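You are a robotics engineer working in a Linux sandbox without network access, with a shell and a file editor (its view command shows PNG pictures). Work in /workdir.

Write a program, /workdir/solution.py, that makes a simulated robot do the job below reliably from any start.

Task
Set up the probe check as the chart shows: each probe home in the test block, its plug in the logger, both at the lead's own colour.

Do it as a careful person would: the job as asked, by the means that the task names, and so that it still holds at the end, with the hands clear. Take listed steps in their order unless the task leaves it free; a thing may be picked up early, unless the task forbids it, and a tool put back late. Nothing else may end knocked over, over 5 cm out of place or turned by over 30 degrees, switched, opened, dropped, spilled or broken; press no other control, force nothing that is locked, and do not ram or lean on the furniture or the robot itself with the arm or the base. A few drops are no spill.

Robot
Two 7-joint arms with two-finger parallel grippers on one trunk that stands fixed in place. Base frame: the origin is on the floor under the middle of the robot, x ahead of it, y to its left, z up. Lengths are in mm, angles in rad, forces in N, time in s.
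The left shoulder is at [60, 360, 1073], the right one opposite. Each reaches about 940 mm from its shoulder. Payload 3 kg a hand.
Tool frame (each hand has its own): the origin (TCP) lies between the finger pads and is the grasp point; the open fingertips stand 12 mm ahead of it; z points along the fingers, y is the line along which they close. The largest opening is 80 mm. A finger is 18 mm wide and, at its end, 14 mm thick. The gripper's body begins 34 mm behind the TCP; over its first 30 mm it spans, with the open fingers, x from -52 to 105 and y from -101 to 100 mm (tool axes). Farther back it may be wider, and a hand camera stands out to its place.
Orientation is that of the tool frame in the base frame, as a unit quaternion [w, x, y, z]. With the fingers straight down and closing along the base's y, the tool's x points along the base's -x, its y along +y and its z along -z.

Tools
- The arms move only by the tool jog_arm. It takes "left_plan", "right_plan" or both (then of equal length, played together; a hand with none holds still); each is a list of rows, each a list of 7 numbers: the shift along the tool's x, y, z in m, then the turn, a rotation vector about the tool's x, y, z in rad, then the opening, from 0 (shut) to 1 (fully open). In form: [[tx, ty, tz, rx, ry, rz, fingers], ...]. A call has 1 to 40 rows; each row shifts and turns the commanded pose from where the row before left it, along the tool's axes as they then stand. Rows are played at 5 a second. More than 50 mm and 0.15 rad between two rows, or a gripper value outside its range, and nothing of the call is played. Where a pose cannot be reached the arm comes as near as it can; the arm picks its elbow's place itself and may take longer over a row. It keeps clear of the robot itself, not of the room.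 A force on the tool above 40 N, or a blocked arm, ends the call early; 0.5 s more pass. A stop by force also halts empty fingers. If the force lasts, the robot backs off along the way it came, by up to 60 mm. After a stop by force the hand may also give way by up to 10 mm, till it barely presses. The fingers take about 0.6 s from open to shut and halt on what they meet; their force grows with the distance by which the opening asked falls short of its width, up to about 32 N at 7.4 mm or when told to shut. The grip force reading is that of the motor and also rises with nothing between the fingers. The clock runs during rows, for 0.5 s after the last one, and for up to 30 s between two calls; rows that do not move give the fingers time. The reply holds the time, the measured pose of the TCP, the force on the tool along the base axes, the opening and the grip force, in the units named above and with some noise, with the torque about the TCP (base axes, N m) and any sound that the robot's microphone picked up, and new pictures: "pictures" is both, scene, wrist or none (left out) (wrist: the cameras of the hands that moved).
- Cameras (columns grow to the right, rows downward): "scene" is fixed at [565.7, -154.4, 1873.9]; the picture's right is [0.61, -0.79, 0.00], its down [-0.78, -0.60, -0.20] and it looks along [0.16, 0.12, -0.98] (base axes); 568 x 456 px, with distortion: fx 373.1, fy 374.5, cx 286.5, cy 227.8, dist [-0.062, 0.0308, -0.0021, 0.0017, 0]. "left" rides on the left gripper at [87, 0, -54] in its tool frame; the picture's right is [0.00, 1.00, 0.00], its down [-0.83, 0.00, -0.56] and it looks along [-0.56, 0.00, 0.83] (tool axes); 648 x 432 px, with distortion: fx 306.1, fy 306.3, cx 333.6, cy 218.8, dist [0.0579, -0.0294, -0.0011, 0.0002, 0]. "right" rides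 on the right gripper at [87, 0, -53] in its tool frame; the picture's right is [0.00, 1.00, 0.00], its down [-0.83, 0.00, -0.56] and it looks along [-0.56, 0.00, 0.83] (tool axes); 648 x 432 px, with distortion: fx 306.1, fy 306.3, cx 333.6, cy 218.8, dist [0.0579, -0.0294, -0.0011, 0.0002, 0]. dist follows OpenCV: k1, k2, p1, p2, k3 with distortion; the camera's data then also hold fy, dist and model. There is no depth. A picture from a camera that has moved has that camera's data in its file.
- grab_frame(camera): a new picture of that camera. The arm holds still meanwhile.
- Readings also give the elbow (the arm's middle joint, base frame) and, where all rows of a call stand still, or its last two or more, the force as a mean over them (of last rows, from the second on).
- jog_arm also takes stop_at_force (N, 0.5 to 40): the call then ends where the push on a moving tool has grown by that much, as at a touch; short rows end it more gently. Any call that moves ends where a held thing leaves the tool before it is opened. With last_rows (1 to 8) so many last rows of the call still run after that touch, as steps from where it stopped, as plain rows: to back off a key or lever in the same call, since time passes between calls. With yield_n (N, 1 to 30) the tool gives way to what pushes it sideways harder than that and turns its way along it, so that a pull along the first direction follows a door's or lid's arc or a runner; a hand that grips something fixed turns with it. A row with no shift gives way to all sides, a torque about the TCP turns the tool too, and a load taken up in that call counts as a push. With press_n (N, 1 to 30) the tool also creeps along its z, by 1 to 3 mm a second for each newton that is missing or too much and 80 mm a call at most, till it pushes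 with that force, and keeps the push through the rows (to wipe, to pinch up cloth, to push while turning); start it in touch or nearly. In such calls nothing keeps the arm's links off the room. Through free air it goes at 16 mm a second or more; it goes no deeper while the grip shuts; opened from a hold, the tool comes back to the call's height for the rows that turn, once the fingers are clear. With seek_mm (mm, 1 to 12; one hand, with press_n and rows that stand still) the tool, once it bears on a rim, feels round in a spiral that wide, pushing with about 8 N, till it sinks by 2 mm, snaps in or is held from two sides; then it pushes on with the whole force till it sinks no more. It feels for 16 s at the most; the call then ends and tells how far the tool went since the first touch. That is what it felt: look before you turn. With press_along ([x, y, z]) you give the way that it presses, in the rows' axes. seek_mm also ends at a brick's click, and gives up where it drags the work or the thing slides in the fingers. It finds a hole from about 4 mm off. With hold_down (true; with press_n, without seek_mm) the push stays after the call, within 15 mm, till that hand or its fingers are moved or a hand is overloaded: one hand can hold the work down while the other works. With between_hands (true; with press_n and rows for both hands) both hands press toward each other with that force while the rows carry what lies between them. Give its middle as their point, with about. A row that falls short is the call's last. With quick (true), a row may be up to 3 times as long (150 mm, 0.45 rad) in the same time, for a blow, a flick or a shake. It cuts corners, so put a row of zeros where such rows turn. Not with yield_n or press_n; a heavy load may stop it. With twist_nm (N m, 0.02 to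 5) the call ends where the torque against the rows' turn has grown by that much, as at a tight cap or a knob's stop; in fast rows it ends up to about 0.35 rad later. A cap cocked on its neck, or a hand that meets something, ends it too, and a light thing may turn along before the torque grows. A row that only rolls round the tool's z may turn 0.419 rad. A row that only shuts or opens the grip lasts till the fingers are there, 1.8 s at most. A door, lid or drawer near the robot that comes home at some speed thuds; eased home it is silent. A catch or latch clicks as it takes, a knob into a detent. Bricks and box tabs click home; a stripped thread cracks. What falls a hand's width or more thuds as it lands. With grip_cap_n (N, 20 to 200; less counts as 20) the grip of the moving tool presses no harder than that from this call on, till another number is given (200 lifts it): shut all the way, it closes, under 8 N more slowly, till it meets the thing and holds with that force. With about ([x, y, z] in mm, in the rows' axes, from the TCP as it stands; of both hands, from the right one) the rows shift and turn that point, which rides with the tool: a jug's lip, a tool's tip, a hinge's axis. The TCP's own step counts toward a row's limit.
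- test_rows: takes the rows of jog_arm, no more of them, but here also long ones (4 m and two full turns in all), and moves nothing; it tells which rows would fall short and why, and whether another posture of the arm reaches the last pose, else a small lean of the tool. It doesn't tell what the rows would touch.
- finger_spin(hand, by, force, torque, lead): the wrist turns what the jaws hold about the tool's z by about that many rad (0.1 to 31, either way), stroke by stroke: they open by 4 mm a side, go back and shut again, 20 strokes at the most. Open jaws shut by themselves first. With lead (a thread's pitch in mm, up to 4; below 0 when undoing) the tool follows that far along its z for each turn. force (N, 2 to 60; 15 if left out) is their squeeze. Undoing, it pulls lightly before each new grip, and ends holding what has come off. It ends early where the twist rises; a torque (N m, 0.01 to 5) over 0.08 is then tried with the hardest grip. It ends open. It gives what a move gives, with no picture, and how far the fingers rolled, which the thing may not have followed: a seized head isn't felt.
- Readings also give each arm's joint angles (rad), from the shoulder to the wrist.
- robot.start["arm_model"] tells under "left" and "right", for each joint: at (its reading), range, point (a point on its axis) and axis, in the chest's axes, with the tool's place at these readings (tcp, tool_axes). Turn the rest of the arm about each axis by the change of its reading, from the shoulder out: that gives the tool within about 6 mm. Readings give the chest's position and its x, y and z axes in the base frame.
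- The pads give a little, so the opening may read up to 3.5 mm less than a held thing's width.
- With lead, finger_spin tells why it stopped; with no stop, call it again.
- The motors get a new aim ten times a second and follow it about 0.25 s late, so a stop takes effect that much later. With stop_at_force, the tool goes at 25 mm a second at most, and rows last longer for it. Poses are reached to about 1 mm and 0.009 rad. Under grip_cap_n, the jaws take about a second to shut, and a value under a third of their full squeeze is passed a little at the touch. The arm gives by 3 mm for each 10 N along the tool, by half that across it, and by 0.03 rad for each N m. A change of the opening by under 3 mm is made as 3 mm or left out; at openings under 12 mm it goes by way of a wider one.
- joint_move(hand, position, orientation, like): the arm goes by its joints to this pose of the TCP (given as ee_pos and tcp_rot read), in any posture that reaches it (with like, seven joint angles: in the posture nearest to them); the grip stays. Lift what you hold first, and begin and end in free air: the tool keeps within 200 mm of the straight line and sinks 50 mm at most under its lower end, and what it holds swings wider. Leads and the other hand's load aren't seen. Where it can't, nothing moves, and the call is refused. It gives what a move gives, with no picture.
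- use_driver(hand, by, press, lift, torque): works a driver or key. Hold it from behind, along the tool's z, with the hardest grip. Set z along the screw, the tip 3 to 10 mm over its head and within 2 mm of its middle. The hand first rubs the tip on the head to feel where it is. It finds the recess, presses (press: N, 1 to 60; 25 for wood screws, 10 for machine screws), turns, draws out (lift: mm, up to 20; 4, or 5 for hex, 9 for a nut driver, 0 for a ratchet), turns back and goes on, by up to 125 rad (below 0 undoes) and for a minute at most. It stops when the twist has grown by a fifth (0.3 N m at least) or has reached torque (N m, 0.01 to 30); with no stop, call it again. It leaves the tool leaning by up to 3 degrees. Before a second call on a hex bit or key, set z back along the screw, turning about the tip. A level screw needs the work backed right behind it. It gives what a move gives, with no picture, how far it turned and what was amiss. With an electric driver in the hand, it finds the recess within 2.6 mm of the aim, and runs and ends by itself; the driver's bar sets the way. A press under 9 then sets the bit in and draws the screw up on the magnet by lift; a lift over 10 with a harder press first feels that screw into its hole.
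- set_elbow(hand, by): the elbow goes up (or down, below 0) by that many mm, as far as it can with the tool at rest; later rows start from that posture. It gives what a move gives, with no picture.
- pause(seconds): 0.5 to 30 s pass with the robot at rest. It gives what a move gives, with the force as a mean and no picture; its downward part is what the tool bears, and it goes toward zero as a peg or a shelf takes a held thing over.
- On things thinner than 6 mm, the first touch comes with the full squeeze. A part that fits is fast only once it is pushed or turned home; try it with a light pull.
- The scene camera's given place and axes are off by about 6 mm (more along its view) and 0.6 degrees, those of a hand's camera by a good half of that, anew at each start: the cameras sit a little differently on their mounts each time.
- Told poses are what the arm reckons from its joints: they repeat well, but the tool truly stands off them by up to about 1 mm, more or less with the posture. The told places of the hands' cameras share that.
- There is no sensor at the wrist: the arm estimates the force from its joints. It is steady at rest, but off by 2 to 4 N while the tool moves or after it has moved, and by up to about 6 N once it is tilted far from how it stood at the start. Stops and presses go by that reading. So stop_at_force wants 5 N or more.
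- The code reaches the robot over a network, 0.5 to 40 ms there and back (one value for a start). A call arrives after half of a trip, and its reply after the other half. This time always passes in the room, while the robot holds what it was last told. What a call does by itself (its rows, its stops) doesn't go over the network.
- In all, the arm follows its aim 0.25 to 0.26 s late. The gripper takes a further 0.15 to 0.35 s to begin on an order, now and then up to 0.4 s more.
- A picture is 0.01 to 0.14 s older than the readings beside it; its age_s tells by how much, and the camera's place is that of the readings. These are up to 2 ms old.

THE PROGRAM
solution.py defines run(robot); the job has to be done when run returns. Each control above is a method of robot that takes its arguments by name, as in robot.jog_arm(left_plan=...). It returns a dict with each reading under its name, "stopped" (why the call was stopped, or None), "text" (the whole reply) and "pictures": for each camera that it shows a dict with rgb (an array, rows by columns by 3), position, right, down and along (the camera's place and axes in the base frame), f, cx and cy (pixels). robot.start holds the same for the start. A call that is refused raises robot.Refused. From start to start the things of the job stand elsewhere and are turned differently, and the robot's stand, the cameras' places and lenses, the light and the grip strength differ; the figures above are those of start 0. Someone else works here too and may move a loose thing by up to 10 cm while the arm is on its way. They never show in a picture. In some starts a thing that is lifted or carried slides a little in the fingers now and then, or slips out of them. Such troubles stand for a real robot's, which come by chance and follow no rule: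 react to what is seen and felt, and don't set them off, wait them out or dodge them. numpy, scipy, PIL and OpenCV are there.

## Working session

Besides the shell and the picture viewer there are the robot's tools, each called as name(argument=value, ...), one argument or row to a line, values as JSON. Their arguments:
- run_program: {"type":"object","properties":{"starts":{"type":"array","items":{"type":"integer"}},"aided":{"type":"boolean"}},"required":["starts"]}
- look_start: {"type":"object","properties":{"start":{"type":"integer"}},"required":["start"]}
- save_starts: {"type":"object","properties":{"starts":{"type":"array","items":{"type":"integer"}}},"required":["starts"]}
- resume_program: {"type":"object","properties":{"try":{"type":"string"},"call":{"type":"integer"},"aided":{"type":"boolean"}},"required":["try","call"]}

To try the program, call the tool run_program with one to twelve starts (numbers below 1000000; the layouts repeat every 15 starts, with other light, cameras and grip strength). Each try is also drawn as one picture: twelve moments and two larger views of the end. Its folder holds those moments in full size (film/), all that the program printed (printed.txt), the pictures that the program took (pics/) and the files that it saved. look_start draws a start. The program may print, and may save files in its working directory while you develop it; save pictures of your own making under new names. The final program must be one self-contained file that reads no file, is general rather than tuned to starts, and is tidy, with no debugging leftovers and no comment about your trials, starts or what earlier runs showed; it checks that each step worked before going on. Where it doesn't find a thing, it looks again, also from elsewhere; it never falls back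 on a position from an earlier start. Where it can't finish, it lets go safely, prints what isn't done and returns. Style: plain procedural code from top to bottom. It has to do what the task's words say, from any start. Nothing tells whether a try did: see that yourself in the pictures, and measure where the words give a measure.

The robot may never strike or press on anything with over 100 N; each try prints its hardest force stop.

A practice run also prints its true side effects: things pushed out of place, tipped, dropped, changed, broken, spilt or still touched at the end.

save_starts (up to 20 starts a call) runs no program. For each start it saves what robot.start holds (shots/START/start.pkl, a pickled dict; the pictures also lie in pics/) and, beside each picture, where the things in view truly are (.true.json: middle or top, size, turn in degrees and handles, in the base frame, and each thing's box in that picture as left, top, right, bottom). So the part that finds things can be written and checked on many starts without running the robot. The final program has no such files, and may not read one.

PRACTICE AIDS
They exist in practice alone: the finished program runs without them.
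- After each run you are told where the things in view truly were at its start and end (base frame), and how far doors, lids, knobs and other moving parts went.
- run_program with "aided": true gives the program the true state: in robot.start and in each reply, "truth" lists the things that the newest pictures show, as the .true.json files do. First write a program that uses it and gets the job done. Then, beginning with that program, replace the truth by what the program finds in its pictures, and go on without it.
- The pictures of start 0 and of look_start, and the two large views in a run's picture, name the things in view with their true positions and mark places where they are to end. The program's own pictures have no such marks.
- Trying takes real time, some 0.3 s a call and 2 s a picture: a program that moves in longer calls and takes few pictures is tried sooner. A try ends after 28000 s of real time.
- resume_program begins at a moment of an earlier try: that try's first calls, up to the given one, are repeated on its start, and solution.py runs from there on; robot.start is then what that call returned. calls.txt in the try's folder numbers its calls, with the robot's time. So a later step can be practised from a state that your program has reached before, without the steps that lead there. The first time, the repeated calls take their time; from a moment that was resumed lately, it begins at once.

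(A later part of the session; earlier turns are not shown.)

```bash
cd /workdir && cat dev/p4_seat.py dev/debug.py build.sh
```

```text
# ---------------------------------------------------------------- laying a lead out

def hanging(hand, points, height):
    """The pose of the hand from which a lead hangs down over each point."""
    points = np.asarray(points, float)
    yaw = bearing(hand, points)
    positions = points[..., :2] + 40 * direction(yaw)[..., :2]
    return (np.concatenate([positions, np.full_like(yaw, TABLE + height)[..., None]], -1),
            np.stack(np.broadcast_arrays(yaw, 55 * DEG, 0.0), -1))


def free_spot(colour, spare):
    """A clear place for the plug on its socket's side, well out but within the cord's reach and the hand's spare reach."""
    side, row, seat = SIDE[seating_hand("probe", colour)], world["rows"]["probe"], seated_pose("probe", colour)
    taken = world["clutter"].astype(np.float32)
    thick = cv2.morphologyEx(taken, cv2.MORPH_OPEN, np.ones((4, 4), np.uint8))
    x, out, away = PLAN[..., 0] - row[0], side * (PLAN[..., 1] - row[1]), np.linalg.norm(PLAN - seat[:3] + [30, 0, 0], axis=2)
    cost = 30 * cv2.GaussianBlur(taken + 3 * thick, (0, 0), 12) + 3 * ramp(out, 240, 150) + 1.5 * ramp(out, 400, 100)
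    cost += 8 * ramp(away + 0.25 * x, 240, 320) + 2 * ramp(away, 190, 120) + 2 * ramp(x, -80, -130)
    cost += 4 * ramp(x, 0, 80) * ramp(out, 270, 200) + 100 * ((out < 60) | (away > 320) | (x < -125) | (spare < 5))
    spot = PLAN[np.unravel_index(cost.argmin(), cost.shape)]
    note("spot", spot, cost.min().round(1))  #DEBUG
    return np.r_[spot[:2], TABLE + ENDS["plug"]["radius"], 35 * DEG * side, 0.0]


def lay_out(hand, colour):
    """Hoists the lead clear of the others by its probe and lays the plug down on its socket's side."""
    position, angles = tool_pose(hand)
    along = direction(35 * DEG * SIDE[seating_hand("probe", colour)])
    spot = free_spot(colour, spare_reach(hand, *hanging(hand, PLAN + 25 * along, 500)))
    plug = world["ends"].get(("plug", colour), position)
    start, landing = np.array([min(plug[0], 790), plug[1]]), spot[:3] + 25 * along
    over = [hanging(hand, [min(start[0], 660), start[1]], 500)] if hand != seating_hand("probe", colour) else []
    legs = [(22, 0, [([*position[:2], TABLE + 130], angles), ([min(position[0], 760), position[1], TABLE + 220], angles),
                     hanging(hand, start, 400), hanging(hand, start, 500)]),
            (20, 3, over + [hanging(hand, landing, 500)]),
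            (14, 0, [hanging(hand, landing, 410), hanging(hand, landing - 90 * along, 330)]),
            (20, 0, [([*(seated_pose("probe", colour)[:2] - [80, 0]), TABLE + 150], (0, 12 * DEG, 0))])]
    for step, rest, path in legs:
        if move(hand, *path, step=step, rest=rest)["stopped"] or not holds(hand):
            return False
        if FILM: film(hand)  #DEBUG
    world["ends"]["plug", colour] = spot
    return True


def lift_off(hand):
    position, angles = tool_pose(hand)
    move(hand, (position - 50 * orientation(angles)[:, 2], angles), step=15)


def put_down(hand, kind, colour, held):
    """Lays the held end where it can be taken well."""
    pose = seated_pose(kind, colour)
    pose = np.r_[pose[:3] - 55 * direction(pose[3]), pose[3], 0.0]
    if kind == "plug":
        pose = free_spot(colour, spare_reach(hand, PLAN + 12 * UP, np.array([0.0, 12 * DEG, 0.0])) - 15)
    turned = np.pi * (held[1][0] > 0)
    for turn in np.array([0, 30, -30, 60, -60, 90, -90]) * DEG:
        angles = np.array([wrist_yaw(hand, pose[:3], pose[3] + turn + turned), 12 * DEG, 0.0])
        position = np.r_[(pose[:3] - orientation(angles) @ held[0])[:2], TABLE + 15.5]
        if spare_reach(hand, position, angles) > 5:
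            break
    use(hand)
    move(hand, *route(hand, position + 30 * UP, angles, TABLE + 130), step=20)
    move(hand, (position, angles), step=5, rest=1, stop_at_force=8)
    move(hand, opening=23, rest=3)
    lift_off(hand)
    world["ends"][kind, colour] = np.r_[pose[:2], TABLE + ENDS[kind]["radius"], pose[3] + turn, 0.0]


# ---------------------------------------------------------------- pushing an end home

def steady(hand, kind, colour):
    """Presses down on the block or the logger with shut fingers, leaning away from the hand at the socket."""
    side, row = SIDE[hand], world["rows"][kind]
    axes = row_axes(row)
    along = min(side * (socket_place(kind, colour) - row[:3]) @ axes[1] + 182, 128)
    for pitch, back in ((0, 26), (0, 18), (12, 18), (24, 18)):
        angles = np.array([row[3], pitch * DEG, -side * np.interp(along, [70, 128], [33, 43]) * DEG])
        tips = hand_points([0.0])[0, :8] @ orientation(angles).T
        position = row[:3] + [back, side * along, UNITS[kind]["top"]] @ axes - tips[tips[:, 2] < tips[:, 2].min() + 1].mean(0)
        if clearance((position + 10 * UP)[None], angles[None], [0.0])[0] > 7:
            break
    note("steady", position, pitch, back, spare_reach(hand, position, angles))  #DEBUG
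    world["parked"][hand], away = False, -orientation(angles)[:, 2]
    move(hand, *route(hand, position + 80 * away, angles), (position + 10 * UP + 6 * side * axes[1], angles), opening=0, rest=1)
    move(hand, (position + 4 * UP, angles), (position - 6 * UP, angles), step=4, stop_at_force=7)
    reading = move(hand, rest=6, press_n=28, press_along=(-UP @ orientation(angles)).tolist(), hold_down=True)
    return reading[hand + "_wrist_force"][2] > 12 and abs(tool_pose(hand)[0][2] - position[2]) < 5


def stand_back(hand):
    position, angles = tool_pose(hand)
    move(hand, (position + 20 * UP, angles), (position + 20 * UP - 90 * orientation(angles)[:, 2], angles), step=20)


def before_socket(hand, kind, colour, held, depth, rise=0.0):
    """The hand's pose that puts the tip of the held end this deep into its socket."""
    seat, roll = seated_pose(kind, colour), seating_roll(hand, kind, colour, held) or 0.0
    return holding_pose(held, seat[:3] + (depth - ENDS[kind]["pin"]) * direction(seat[3]) + rise * UP, seat[3], roll)


def tip_offset(hand, kind, colour, held):
    """Where the held end's tip is from the mouth of its socket: in, to the left, up."""
    pose = held_pose(hand, held)
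    tip = pose[:3] + (ENDS[kind]["half"] + ENDS[kind]["pin"]) * direction(pose[3], pose[4])
    return row_axes(world["rows"][kind]) @ (tip - socket_place(kind, colour))


def shifted(hand, kind, shift):
    """The hand's present pose, shifted along the axes of the row of sockets."""
    position, angles = tool_pose(hand)
    return position + np.asarray(shift) @ row_axes(world["rows"][kind]), angles


def felt(hand, kind):
    return row_axes(world["rows"][kind]) @ world["reading"][hand + "_wrist_force"]


def see_row(hand, kind, *path, **options):
    """Moves the hand and sees anew where the sockets are. Returns the view."""
    view = look(hand, *path, **options)
    fit = fit_row(view, kind)
    note("row", fit and (fit[0] - world["rows"][kind], len(fit[1][0])))  #DEBUG
    if fit:
        world["rows"][kind] = fit[0]
    return view


def sight(hand, kind, held, *path, **options):
    """Moves the held end and sees anew where the sockets are and how it is held. Returns the hold."""
    return check_hold(hand, kind, held, see_row(hand, kind, *path, **options)) or held


def enter(hand, kind, colour, held):
    """Lines the held end up and puts its tip into the socket. Returns whether it is in, and the hold."""
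    path = [before_socket(hand, kind, colour, held, -24, 25), before_socket(hand, kind, colour, held, -24)]
    for aim in ((0, 0), (0, 0.9), (0, -0.9), (0.9, 0), (-0.9, 0)):
        for depth in (-15, -12, -12):
            held = sight(hand, kind, held, *path, before_socket(hand, kind, colour, held, depth), step=10)
            tag("near")  #DEBUG
            path, askew = [], held_pose(hand, held)[3:] - [world["rows"][kind][3], 0.0]
            note("offset", tip_offset(hand, kind, colour, held), askew / DEG)  #DEBUG
            if not holds(hand) or seating_roll(hand, kind, colour, held) is None:
                return False, held
            if np.abs(askew).max() < 1.2 * DEG:
                break
        held = sight(hand, kind, held, shifted(hand, kind, [-8, *aim] - tip_offset(hand, kind, colour, held)), step=4)
        tag("near")  #DEBUG
        for depth in (-5, -2):
            note("offset", tip_offset(hand, kind, colour, held))  #DEBUG
            move(hand, shifted(hand, kind, [depth, *aim] - tip_offset(hand, kind, colour, held)), rest=1)
        offset = tip_offset(hand, kind, colour, held)
        note("offset", offset)  #DEBUG
        held = sight(hand, kind, held, shifted(hand, kind, ([6, *aim] - offset) * [1, 0.5, 0.5]), step=3, stop_at_force=18)
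        tag("entered")  #DEBUG
        depth = tip_offset(hand, kind, colour, held)[0]
        note("entered", tip_offset(hand, kind, colour, held))  #DEBUG
        if holds(hand) and depth > 2.5:
            return True, held
        move(hand, shifted(hand, kind, [-18 - depth, 0, 0]), step=5)
    return False, held


def push(hand, kind, colour, held, deepest):
    """Pushes the end on into its socket, giving way sideways, until it snaps or is this deep. Returns whether it snapped."""
    free = ENDS[kind]["pin"] - 7.0
    for _ in range(10):
        offset, force = tip_offset(hand, kind, colour, held), felt(hand, kind)
        if offset[0] > deepest - 1.0 or force[0] < -28 or not holds(hand):
            break
        step = np.clip(free - offset[0], 3.0, 15.0) if offset[0] > 0 else 3.0
        shift = [step, *np.clip(0.15 * force[1:] - 0.5 * offset[1:], -1.2, 1.2)]
        if "snap" in move(hand, shifted(hand, kind, shift), step=4, rest=1, stop_at_force=24)["text"]:
            note("pushed", tip_offset(hand, kind, colour, held))  #DEBUG
            return True
    note("not snapped", tip_offset(hand, kind, colour, held))  #DEBUG
    return False


def standing_out(view, kind, colour):
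    """How far the end stands out from its home in the socket, or None if it is not seen there."""
    seat = seated_pose(kind, colour)
    outs = np.arange(-3.0, ENDS[kind]["pin"], 0.5)
    trials = combinations(outs, [-1, 0, 1], [-1.5, 0]) * [-1, 1, 1]
    poses = np.c_[seat[:3] + trials @ row_axes(world["rows"][kind]), np.broadcast_to(seat[3:], (len(trials), 2))]
    marks = end_outline(kind)
    score = end_score(view, colour, kind, poses)
    note("stands out", -trials[score.argmax()], score.max().round(2), "outline", -trials[outline_score(view, marks[marks[:, 4] < 2], poses).argmax()])  #DEBUG
    return -trials[score.argmax(), 0] if score.max() > 0.8 else None


def press_home(kind, colour):
    """Pushes an end that stands part way in its socket home from behind, the fingers astride its cord."""
    hand = seating_hand(kind, colour)

    def behind(gap, rise=0.0):
        row = world["rows"][kind]
        return socket_place(kind, colour) + [-2 * ENDS[kind]["half"] - 10 - gap, 0, 5 + rise] @ row_axes(row), (row[3], 6 * DEG, 0)

    use(hand)
    out = standing_out(see_row(hand, kind, *route(hand, *behind(5, 55)), opening=50), kind, colour)
    tag("part")  #DEBUG
    if out is None:
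        return False
    steady(OTHER[hand], kind, colour)
    move(hand, behind(out + 5, 30), opening=21, rest=2)
    move(hand, behind(out + 5), step=6, rest=1, stop_at_force=9)
    move(hand, behind(out + 4), opening=9.5, rest=4)
    look(hand)  #DEBUG
    tag("astride")  #DEBUG
    snapped = False
    for _ in range(8):
        gap = (behind(0)[0] - tool_pose(hand)[0]) @ direction(world["rows"][kind][3])
        snapped = "snap" in move(hand, shifted(hand, kind, [max(gap - 3, 3), 0, 0]), step=4, rest=1, stop_at_force=24)["text"]
        if snapped or gap < -5 or felt(hand, kind)[0] < -25:
            break
    note("pressed", snapped, gap)  #DEBUG
    move(hand, shifted(hand, kind, [-5, 0, 0]), opening=20, rest=3)
    stand_back(OTHER[hand])
    lift_off(hand)
    return snapped


def seat(hand, kind, colour, held):
    """Brings the held end to its socket and seats it. Returns whether it snapped home, and the last hold."""
    high, pin = before_socket(hand, kind, colour, held, -30, 65), ENDS[kind]["pin"]
    lane = socket_place("probe", colour) + [-90, 40 * SIDE[hand], 0]
    path = route(hand, [*lane[:2], high[0][2] + 15], high[1], high[0][2] + 15) if kind == "plug" else route(hand, *high, TABLE + 110)
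    held = sight(hand, kind, held, *path, high, step=22)
    tag("high")  #DEBUG
    if not holds(hand) or seating_roll(hand, kind, colour, held) is None:
        return False, held
    steadied = hand == seating_hand(kind, colour)
    if steadied and not steady(OTHER[hand], kind, colour):
        stand_back(OTHER[hand])
        held = sight(hand, kind, held)
        steady(OTHER[hand], kind, colour)
    for _ in range(3):
        entered, held = enter(hand, kind, colour, held)
        snapped = entered and push(hand, kind, colour, held, pin + 7 if steadied else pin - 7)
        stays = snapped or entered and kind == "probe" and tip_offset(hand, kind, colour, held)[0] > 25
        if stays or not entered:
            break
        move(hand, shifted(hand, kind, [-15 - tip_offset(hand, kind, colour, held)[0], 0, 0]), step=5)
    if stays:
        move(hand, opening=18.5, rest=3)
    if steadied:
        stand_back(OTHER[hand])
    if stays:
        lift_off(hand)
    if snapped: standing_out(see_row(hand, kind, opening=50), kind, colour); tag("seated")  #DEBUG
    return snapped or stays and (press_home(kind, colour) or press_home(kind, colour)), held


# ---------------------------------------------------------------- the job

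def connect(kind, colour):
    """Finds an end, takes it and seats it, trying again where a step fails. Returns whether it is home."""
    laid, pose = kind == "plug", world["ends"].get((kind, colour))
    for _ in range(6):
        pose = search_end(kind, colour) if pose is None else pose
        if pose is None:
            return False
        grasp, pose = take(kind, colour, pose), None
        if not grasp:
            continue
        hand, held = grasp
        if not laid and held[1][0] < 0:
            laid = lay_out(hand, colour)
        if holds(hand) and seating_roll(hand, kind, colour, held) is not None:
            snapped, held = seat(hand, kind, colour, held)
            if snapped:
                return True
        if holds(hand):
            put_down(hand, kind, colour, held)
            pose = world["ends"][kind, colour]
        else:
            note("LOST", kind, colour)  #DEBUG
            world["ends"][kind, colour] = np.r_[tool_pose(hand)[0], 0.0, 0.0]
    return False


def run(robot):
    world.update(robot=robot, reading=robot.start, grip={hand: 1.0 for hand in SIDE}, parked={hand: False for hand in SIDE},
                 fix={hand: np.zeros(6) for hand in SIDE}, table={}, home=[], ends={}, wall=np.full(750, 1100.0),
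                 clutter=np.ones(PLAN.shape[:2]))
    if not resumed():  #DEBUG
        locate_units()
        for hand in SIDE:
            calibrate(hand)
            survey(hand)
    colours = sorted(COLOURS, key=lambda colour: world["ends"].get(("probe", colour), [1e3])[0])
    colours = world.setdefault("colours", colours)  #DEBUG
    for colour in colours[:LIMIT]:
        if ("probe", colour) not in world["home"]:
            begin("probe", colour)  #DEBUG
            survey(seating_hand("probe", colour), colour)
            if connect("probe", colour):
                world["home"].append(("probe", colour))
    begin("survey", "")  #DEBUG
    for hand in SIDE:
        survey(hand)
    outermost = world["order"]["probe"][::7]
    for colour in sorted(colours[::-1], key=lambda colour: colour in outermost):
        if ("probe", colour) in world["home"] and ("plug", colour) not in world["home"]:
            begin("plug", colour)  #DEBUG
            if connect("plug", colour):
                world["home"].append(("plug", colour))
    hand = "right"  #DEBUG
    use(hand)  #DEBUG
    look(hand, *route(hand, world["rows"]["probe"][:3] + [-30, 0, 200], (0, -10 * DEG, 0)), opening=80)  #DEBUG
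    tag("after")  #DEBUG
    for hand in SIDE:
        park(hand)
    print(len(world["home"]), "home")
import pickle, os
np.set_printoptions(precision=2, suppress=True, linewidth=250)
LOG = []
OUT = []
STATE = {}
LIMIT = 3
CAP = 600
FILM = False
RESUME = None
def resumed():
    if RESUME:
        state = pickle.loads(pickle.load(open(RESUME[0] + "/state.pkl", "rb"))[RESUME[1]])
        world.update(state)
    return bool(RESUME)
def note(*words):
    OUT.append(f"[{world.get('calls', 0)}] " + " ".join(str(w) for w in words))
    if words[0] == "=====":
        STATE[world["calls"]] = pickle.dumps({k: v for k, v in world.items() if k not in ("robot", "reading", "views")})
def begin(kind, colour):
    world["job"] = (kind, colour)
    note("=====", kind, colour, world["reading"]["t"])
JOINTS = []
def trace(hand, reading, path):
    world["calls"] = world.get("calls", 0) + 1
    extra = " | ".join(l for l in reading["text"].split("\n") if not l.startswith(("left_", "right_", "chest", "t:", "left joints", "right joints")))
    p, a = tool_pose(hand)
    if reading["t"] > CAP:
        raise SystemExit("cap")
    JOINTS.append((world["calls"], reading["left_joint angles"], reading["right_joint angles"], reading["left_opening"], reading["right_opening"]))
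    err = np.round(p - path[-1][0], 1) if len(path) else ""
    other = "left" if hand == "right" else "right"
    hold = f"H{reading[other + '_wrist_force']}" if np.linalg.norm(reading[other + "_wrist_force"]) > 8 else ""
    note("   ", hand[0], reading["t"], p.round(1), (a / DEG).round(1), "err", err, "F", reading[hand + "_wrist_force"], hold, "o", reading[hand + "_opening"], extra[:260])
def keep(hand, reading):
    LOG.append(dict(call=world["calls"], hand=hand, pic=reading["pictures"][hand], truth=reading.get("truth"), pose=tool_pose(hand), opening=reading[hand + "_opening"],
                    fix=world["fix"][hand], table=world["table"].get(hand), rows=dict(world.get("rows", {})), order=world.get("order"), job=world.get("job"), held=world.get("held"), home=set(world.get("home", ()))))
def film(hand):
    reading = world["robot"].grab_frame(camera="scene")
    world["calls"] += 1
    LOG.append(dict(call=world["calls"], hand=hand, pic=reading["pictures"]["scene"], truth=reading.get("truth"), job=world.get("job"), tag="film"))
    note("film", [(t["name"], t["centre"]) for t in reading.get("truth", []) if t["name"].startswith(world["job"][1] + " p")])
def tag(name):
    LOG[-1]["tag"] = name
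def finish():
    pickle.dump(LOG, open("log.pkl", "wb"))
    pickle.dump(JOINTS, open("joints.pkl", "wb"))
    pickle.dump(STATE, open("state.pkl", "wb"))
    open("notes.txt", "w").write("\n".join(OUT))
_run = run
def run(robot):
    try:
        _run(robot)
    finally:
        finish()
#!/bin/bash
# build.sh [final]
cd /workdir
if [ "$1" = final ]; then cat dev/p[0-9]_*.py | grep -v '#DEBUG$' > solution.py; else cat dev/p[0-9]_*.py dev/debug.py > solution.py; fi
python -m py_compile solution.py
```

```bash
cd /workdir && cat dev/sum.py dev/notes.sh dev/view.py dev/x1.py; cat dev/arm.py; ls runs | tail -20
```

```text
import sys,re,glob
for run in sys.argv[1:]:
    print('##',run)
    line='';
    for l in open(run+'/notes.txt'):
        l=re.sub(r' +',' ',l.strip()); c=l.split(']')[0][1:]
        if '=====' in l:
            if line: print(line)
            w=l.split(); line=f"{c}@{float(w[-1]):.0f} {w[2]} {w[3] if len(w)>4 else ''}:"; continue
        if '] hover' in l: line+=' h'
        elif '] spot' in l: line+=' spot'+l.split('spot')[1].replace('. ',' ').replace(' 743.]',']').replace('[ ','[').replace(' ',',').strip(',')
        elif '] entered' in l: line+=' e'+f"{float(l.split('[')[2].split()[0]):.0f}"
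        elif '] row None' in l: line+=' R?'
        elif '] hold' in l and float(l.split()[-1])<=0.6: line+=' H?'
        elif '] pushed' in l: line+=' SNAP'+f"{float(l.split('[')[2].split()[0]):.0f}"
        elif '] not snapped' in l: line+=' no'+f"{float(l.split('[')[2].split()[0]):.0f}"
        elif '] pressed' in l: line+=' P'+l.split()[2][0]+f"{float(l.split()[3]):.0f}"
        elif '] steady' in l: line+=' st'
        elif 'LOST' in l: line+=' LOST'+c
        elif '] !' in l: line+=' '+l.split('] ')[1]
        else:
            for k,v in(('leant','LEANT'),('blocked','BLOCK'),('limit at','F40'),('thud','THUD'),('out of reach','reach'),('left the','DROP'),('slip','SLIP')):
                if k in l: line+=f' {v}{c}'
    print(line)
#!/bin/bash
# notes.sh run from to [width]
awk -F'[][]' -v a=$2 -v b=$3 '$2>=a && $2<=b' $1/notes.txt | grep -v "plan .* 10[0-9][0-9]\.[0-9] shift" | sed -E 's/stops so far: [0-9]+, the hardest at [0-9]+ N( \| )?//; s/the force on the tool changed by as much as was asked.*/TOUCH/; s/ +/ /g; s/\[ /[/g; s/ \]/]/g; s/array//' | cut -c1-${4:-210}
import sys,pickle,cv2,numpy as np
sys.path.insert(0,'/workdir')
from tile import tile
# view.py run cols scale filter...   filter: tag[:kind[:colour]] or call number
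L=pickle.load(open(sys.argv[1]+'/log.pkl','rb'))
ims=[]
for l in L:
    job=l['job'] or ('','')
    ok=False
    for f in sys.argv[4:]:
        if f.isdigit(): ok|=l['call']==int(f)
        else:
            p=(f.split(':')+['',''])[:3]
            ok|=(l.get('tag') in p[0].split(',')) and (not p[1] or job[0]==p[1]) and (not p[2] or job[1] in p[2].split(','))
    if ok:
        im=np.ascontiguousarray(np.asarray(l['pic']['rgb'])[:,:,::-1]).copy()
        cv2.putText(im,f"{l['call']} {l.get('tag')} {job[0]} {job[1]} {l['hand']}",(4,20),0,0.7,(0,255,255),2)
        ims.append(im)
print(len(ims))
tile(ims,'/workdir/pics/a.png',int(sys.argv[2]),float(sys.argv[3]))
import pickle
def run(robot):
    st=pickle.load(open('/workdir/runs/013_start27/log.pkl','rb')) if False else None
    world.update(robot=robot, reading=robot.start, grip={'left':0.0,'right':0.0})
    p,a=tool_pose('right')
    move('right',(p+2*UP,a),rest=1)
    r=move('right',rest=6,press_n=18,press_along=(-UP@orientation(a)).tolist(),hold_down=True)
    p0,a=tool_pose('left'); ax=row_axes([0,0,0,-0.5*DEG]); base=p0-6.47*ax[0]
    for off in ((0,0),(0,1),(0,-1),(1,0),(-1,0),(0,2),(0,-2),(2,0),(-2,0)):
        for d in (7,8.5,10):
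            move('left',(base+[d,*off]@ax,tool_pose('left')[1]),step=4,rest=1)
        out=[]
        for i in range(9):
            p,a=tool_pose('left')
            r=move('left',(p+1.5*ax[0],a),rest=1)
            o=ax@(tool_pose('left')[0]-base);F=r['left_wrist_force']
            out.append(f"{o[0]:.1f},{o[1]:.1f},{o[2]:.1f}:{F[0]:.0f},{F[1]:.0f},{F[2]:.0f}"+('!' if r['stopped'] else ''))
            if F[0]<-11: break
        print(off,round(tool_pose('left')[1][1]/DEG,1),' '.join(out),'H',r['right_wrist_force'][2])
import sys,pickle,numpy as np
sys.path.insert(0,'/workdir')
from scipy.spatial.transform import Rotation as R
from scipy.spatial import cKDTree
import solution as S
D=np.pi/180
st=pickle.load(open('/workdir/shots/8/start.pkl','rb'))
M=st['arm_model']
def fk(hand,q):
    m=M[hand]; T=np.eye(4); Ts=[]
    for i in range(7):
        a=np.array(m['axis'][i]);a/=np.linalg.norm(a);p=np.array(m['point'][i])+[0,0,1073]
        A=np.eye(4);A[:3,:3]=R.from_rotvec(a*(q[i]-m['at'][i])).as_matrix();A[:3,3]=p-A[:3,:3]@p
        T=T@A;Ts.append(T)
    return Ts,T[:3,:3]@(np.array(m['tcp'])+[0,0,1073])+T[:3,3],T[:3,:3]@np.array(m['tool_axes']).T
def ik(hand,p,ang,q3=0.1):
    m=M[hand];q=np.array(m['at'],float);q[2]=q3;Rg=S.orientation(ang);q[6]+=S.SIDE[hand]*ang[0]
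    for it in range(40):
        Ts,pp,RR=fk(hand,q)
        e=np.r_[p-pp,300*R.from_matrix(Rg@RR.T).as_rotvec()]
        if np.linalg.norm(e)<0.1:break
        J=[]
        for i in range(7):
            a=Ts[i][:3,:3]@np.array(m['axis'][i]);o=Ts[i][:3,:3]@(np.array(m['point'][i])+[0,0,1073])+Ts[i][:3,3]
            J.append(np.r_[np.cross(a,pp-o),300*a])
        J=np.array(J).T;J[:,2]=0
        dq=J.T@np.linalg.solve(J@J.T+100*np.eye(6),e);q+=dq*min(1,0.4/np.abs(dq).max())
    return q,np.linalg.norm(e)
def spheres(hand,q):
    m=M[hand];Ts,p,RR=fk(hand,q)
    P=lambda i:np.array(m['point'][i])+[0,0,1073]
    ax=lambda i:np.array(m['axis'][i])
    out=[]
    def add(T,pts,r):
        for x in pts: out.append(np.r_[T[:3,:3]@x+T[:3,3],r])
    w=P(4);z5=ax(4)*np.sign(ax(4)@(w-P(3)));y=ax(5)*np.sign(-S.SIDE[hand]*ax(5)[1])
    add(Ts[4],[w+y*82+ z5*0,w+y*70],50)
    add(Ts[4],[w+y*(92-25*t)-z5*(40+150*t) for t in np.linspace(0,1,6)],32)
    add(Ts[4],[w-z5*z for z in (220,260,300)],58)
    add(Ts[5],[w+y*s for s in(-10,20)],50)
    up=np.array([0,0,1.]);j7=P(6);j7=np.array([j7[0],j7[1],w[2]]) ; 
    add(Ts[5],[j7+up*s for s in(-55,-20,10,40)],48)
    add(Ts[6],[j7+up*s for s in(-90,)],46)
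    return np.array(out),p,RR
def hand_pts(p,RR,op):
    pts=[(x,y,z) for x in np.linspace(-31,31,4) for y in np.linspace(-90,90,13) for z in (-46,-62,-78,-94,-110)]
    pts+=[(x,y,-35) for x in (-19,0,19) for y in np.linspace(-88,88,13)]
    pts+=[(x,y,z) for x in (-18,0,18) for y in (-101,101) for z in (-45,-60,-75,-90,-110)]
    pts+=[(x,y,z) for y in (-24,0,24) for x,z in ((-52,-45),(-52,-81),(60,-45),(87,-43),(107,-68),(85,-95),(60,-95))]
    pts=np.r_[S.hand_points([op])[0][:24],pts]
    return p+pts@RR.T
def gap(A,B):
    d=np.linalg.norm(A[:,None,:3]-B[None,:,:3],axis=2)-A[:,None,3]-B[None,:,3]
    return d.min()
def body(hand,p,ang,op,q3=0.1):
    q,e=ik(hand,np.array(p,float),np.array(ang),q3);s,pp,RR=spheres(hand,q)
    h=hand_pts(pp,RR,op)
    return s,np.c_[h,np.zeros(len(h))],q,e
if __name__=='__main__':
    np.set_printoptions(precision=2,suppress=True)
    for name,a,b in (('orange contact',('right',[604.5,-133,769.3],np.array([.9,11,0])*D),('left',[710.2,15.5,805.2],np.array([-89.2,28.4,32.2])*D)),
      ('red ok',('left',[660,93.7,768.4],np.array([.9,11,0])*D),('right',[711.7,-50.6,805.5],np.array([91,28.3,-32.2])*D))):
        for q3 in(-0.2,0.1,0.4):
            A=body(*a,12.5,q3);B=body(*b,0,q3)
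            print(name,q3,gap(A[0],B[0]).round(),gap(A[1],B[1]).round(),gap(A[0],B[1]).round(),gap(A[1],B[0]).round(),A[2],B[2],A[3],B[3])
009_start3
009_start4
009_start5
009_start6
009_start7
010_start10
010_start11
010_start12
010_start13
010_start14
010_start8
010_start9
011_start1
011_start8
012_start8
013_start16
013_start21
013_start23
013_start27
014_start27
```

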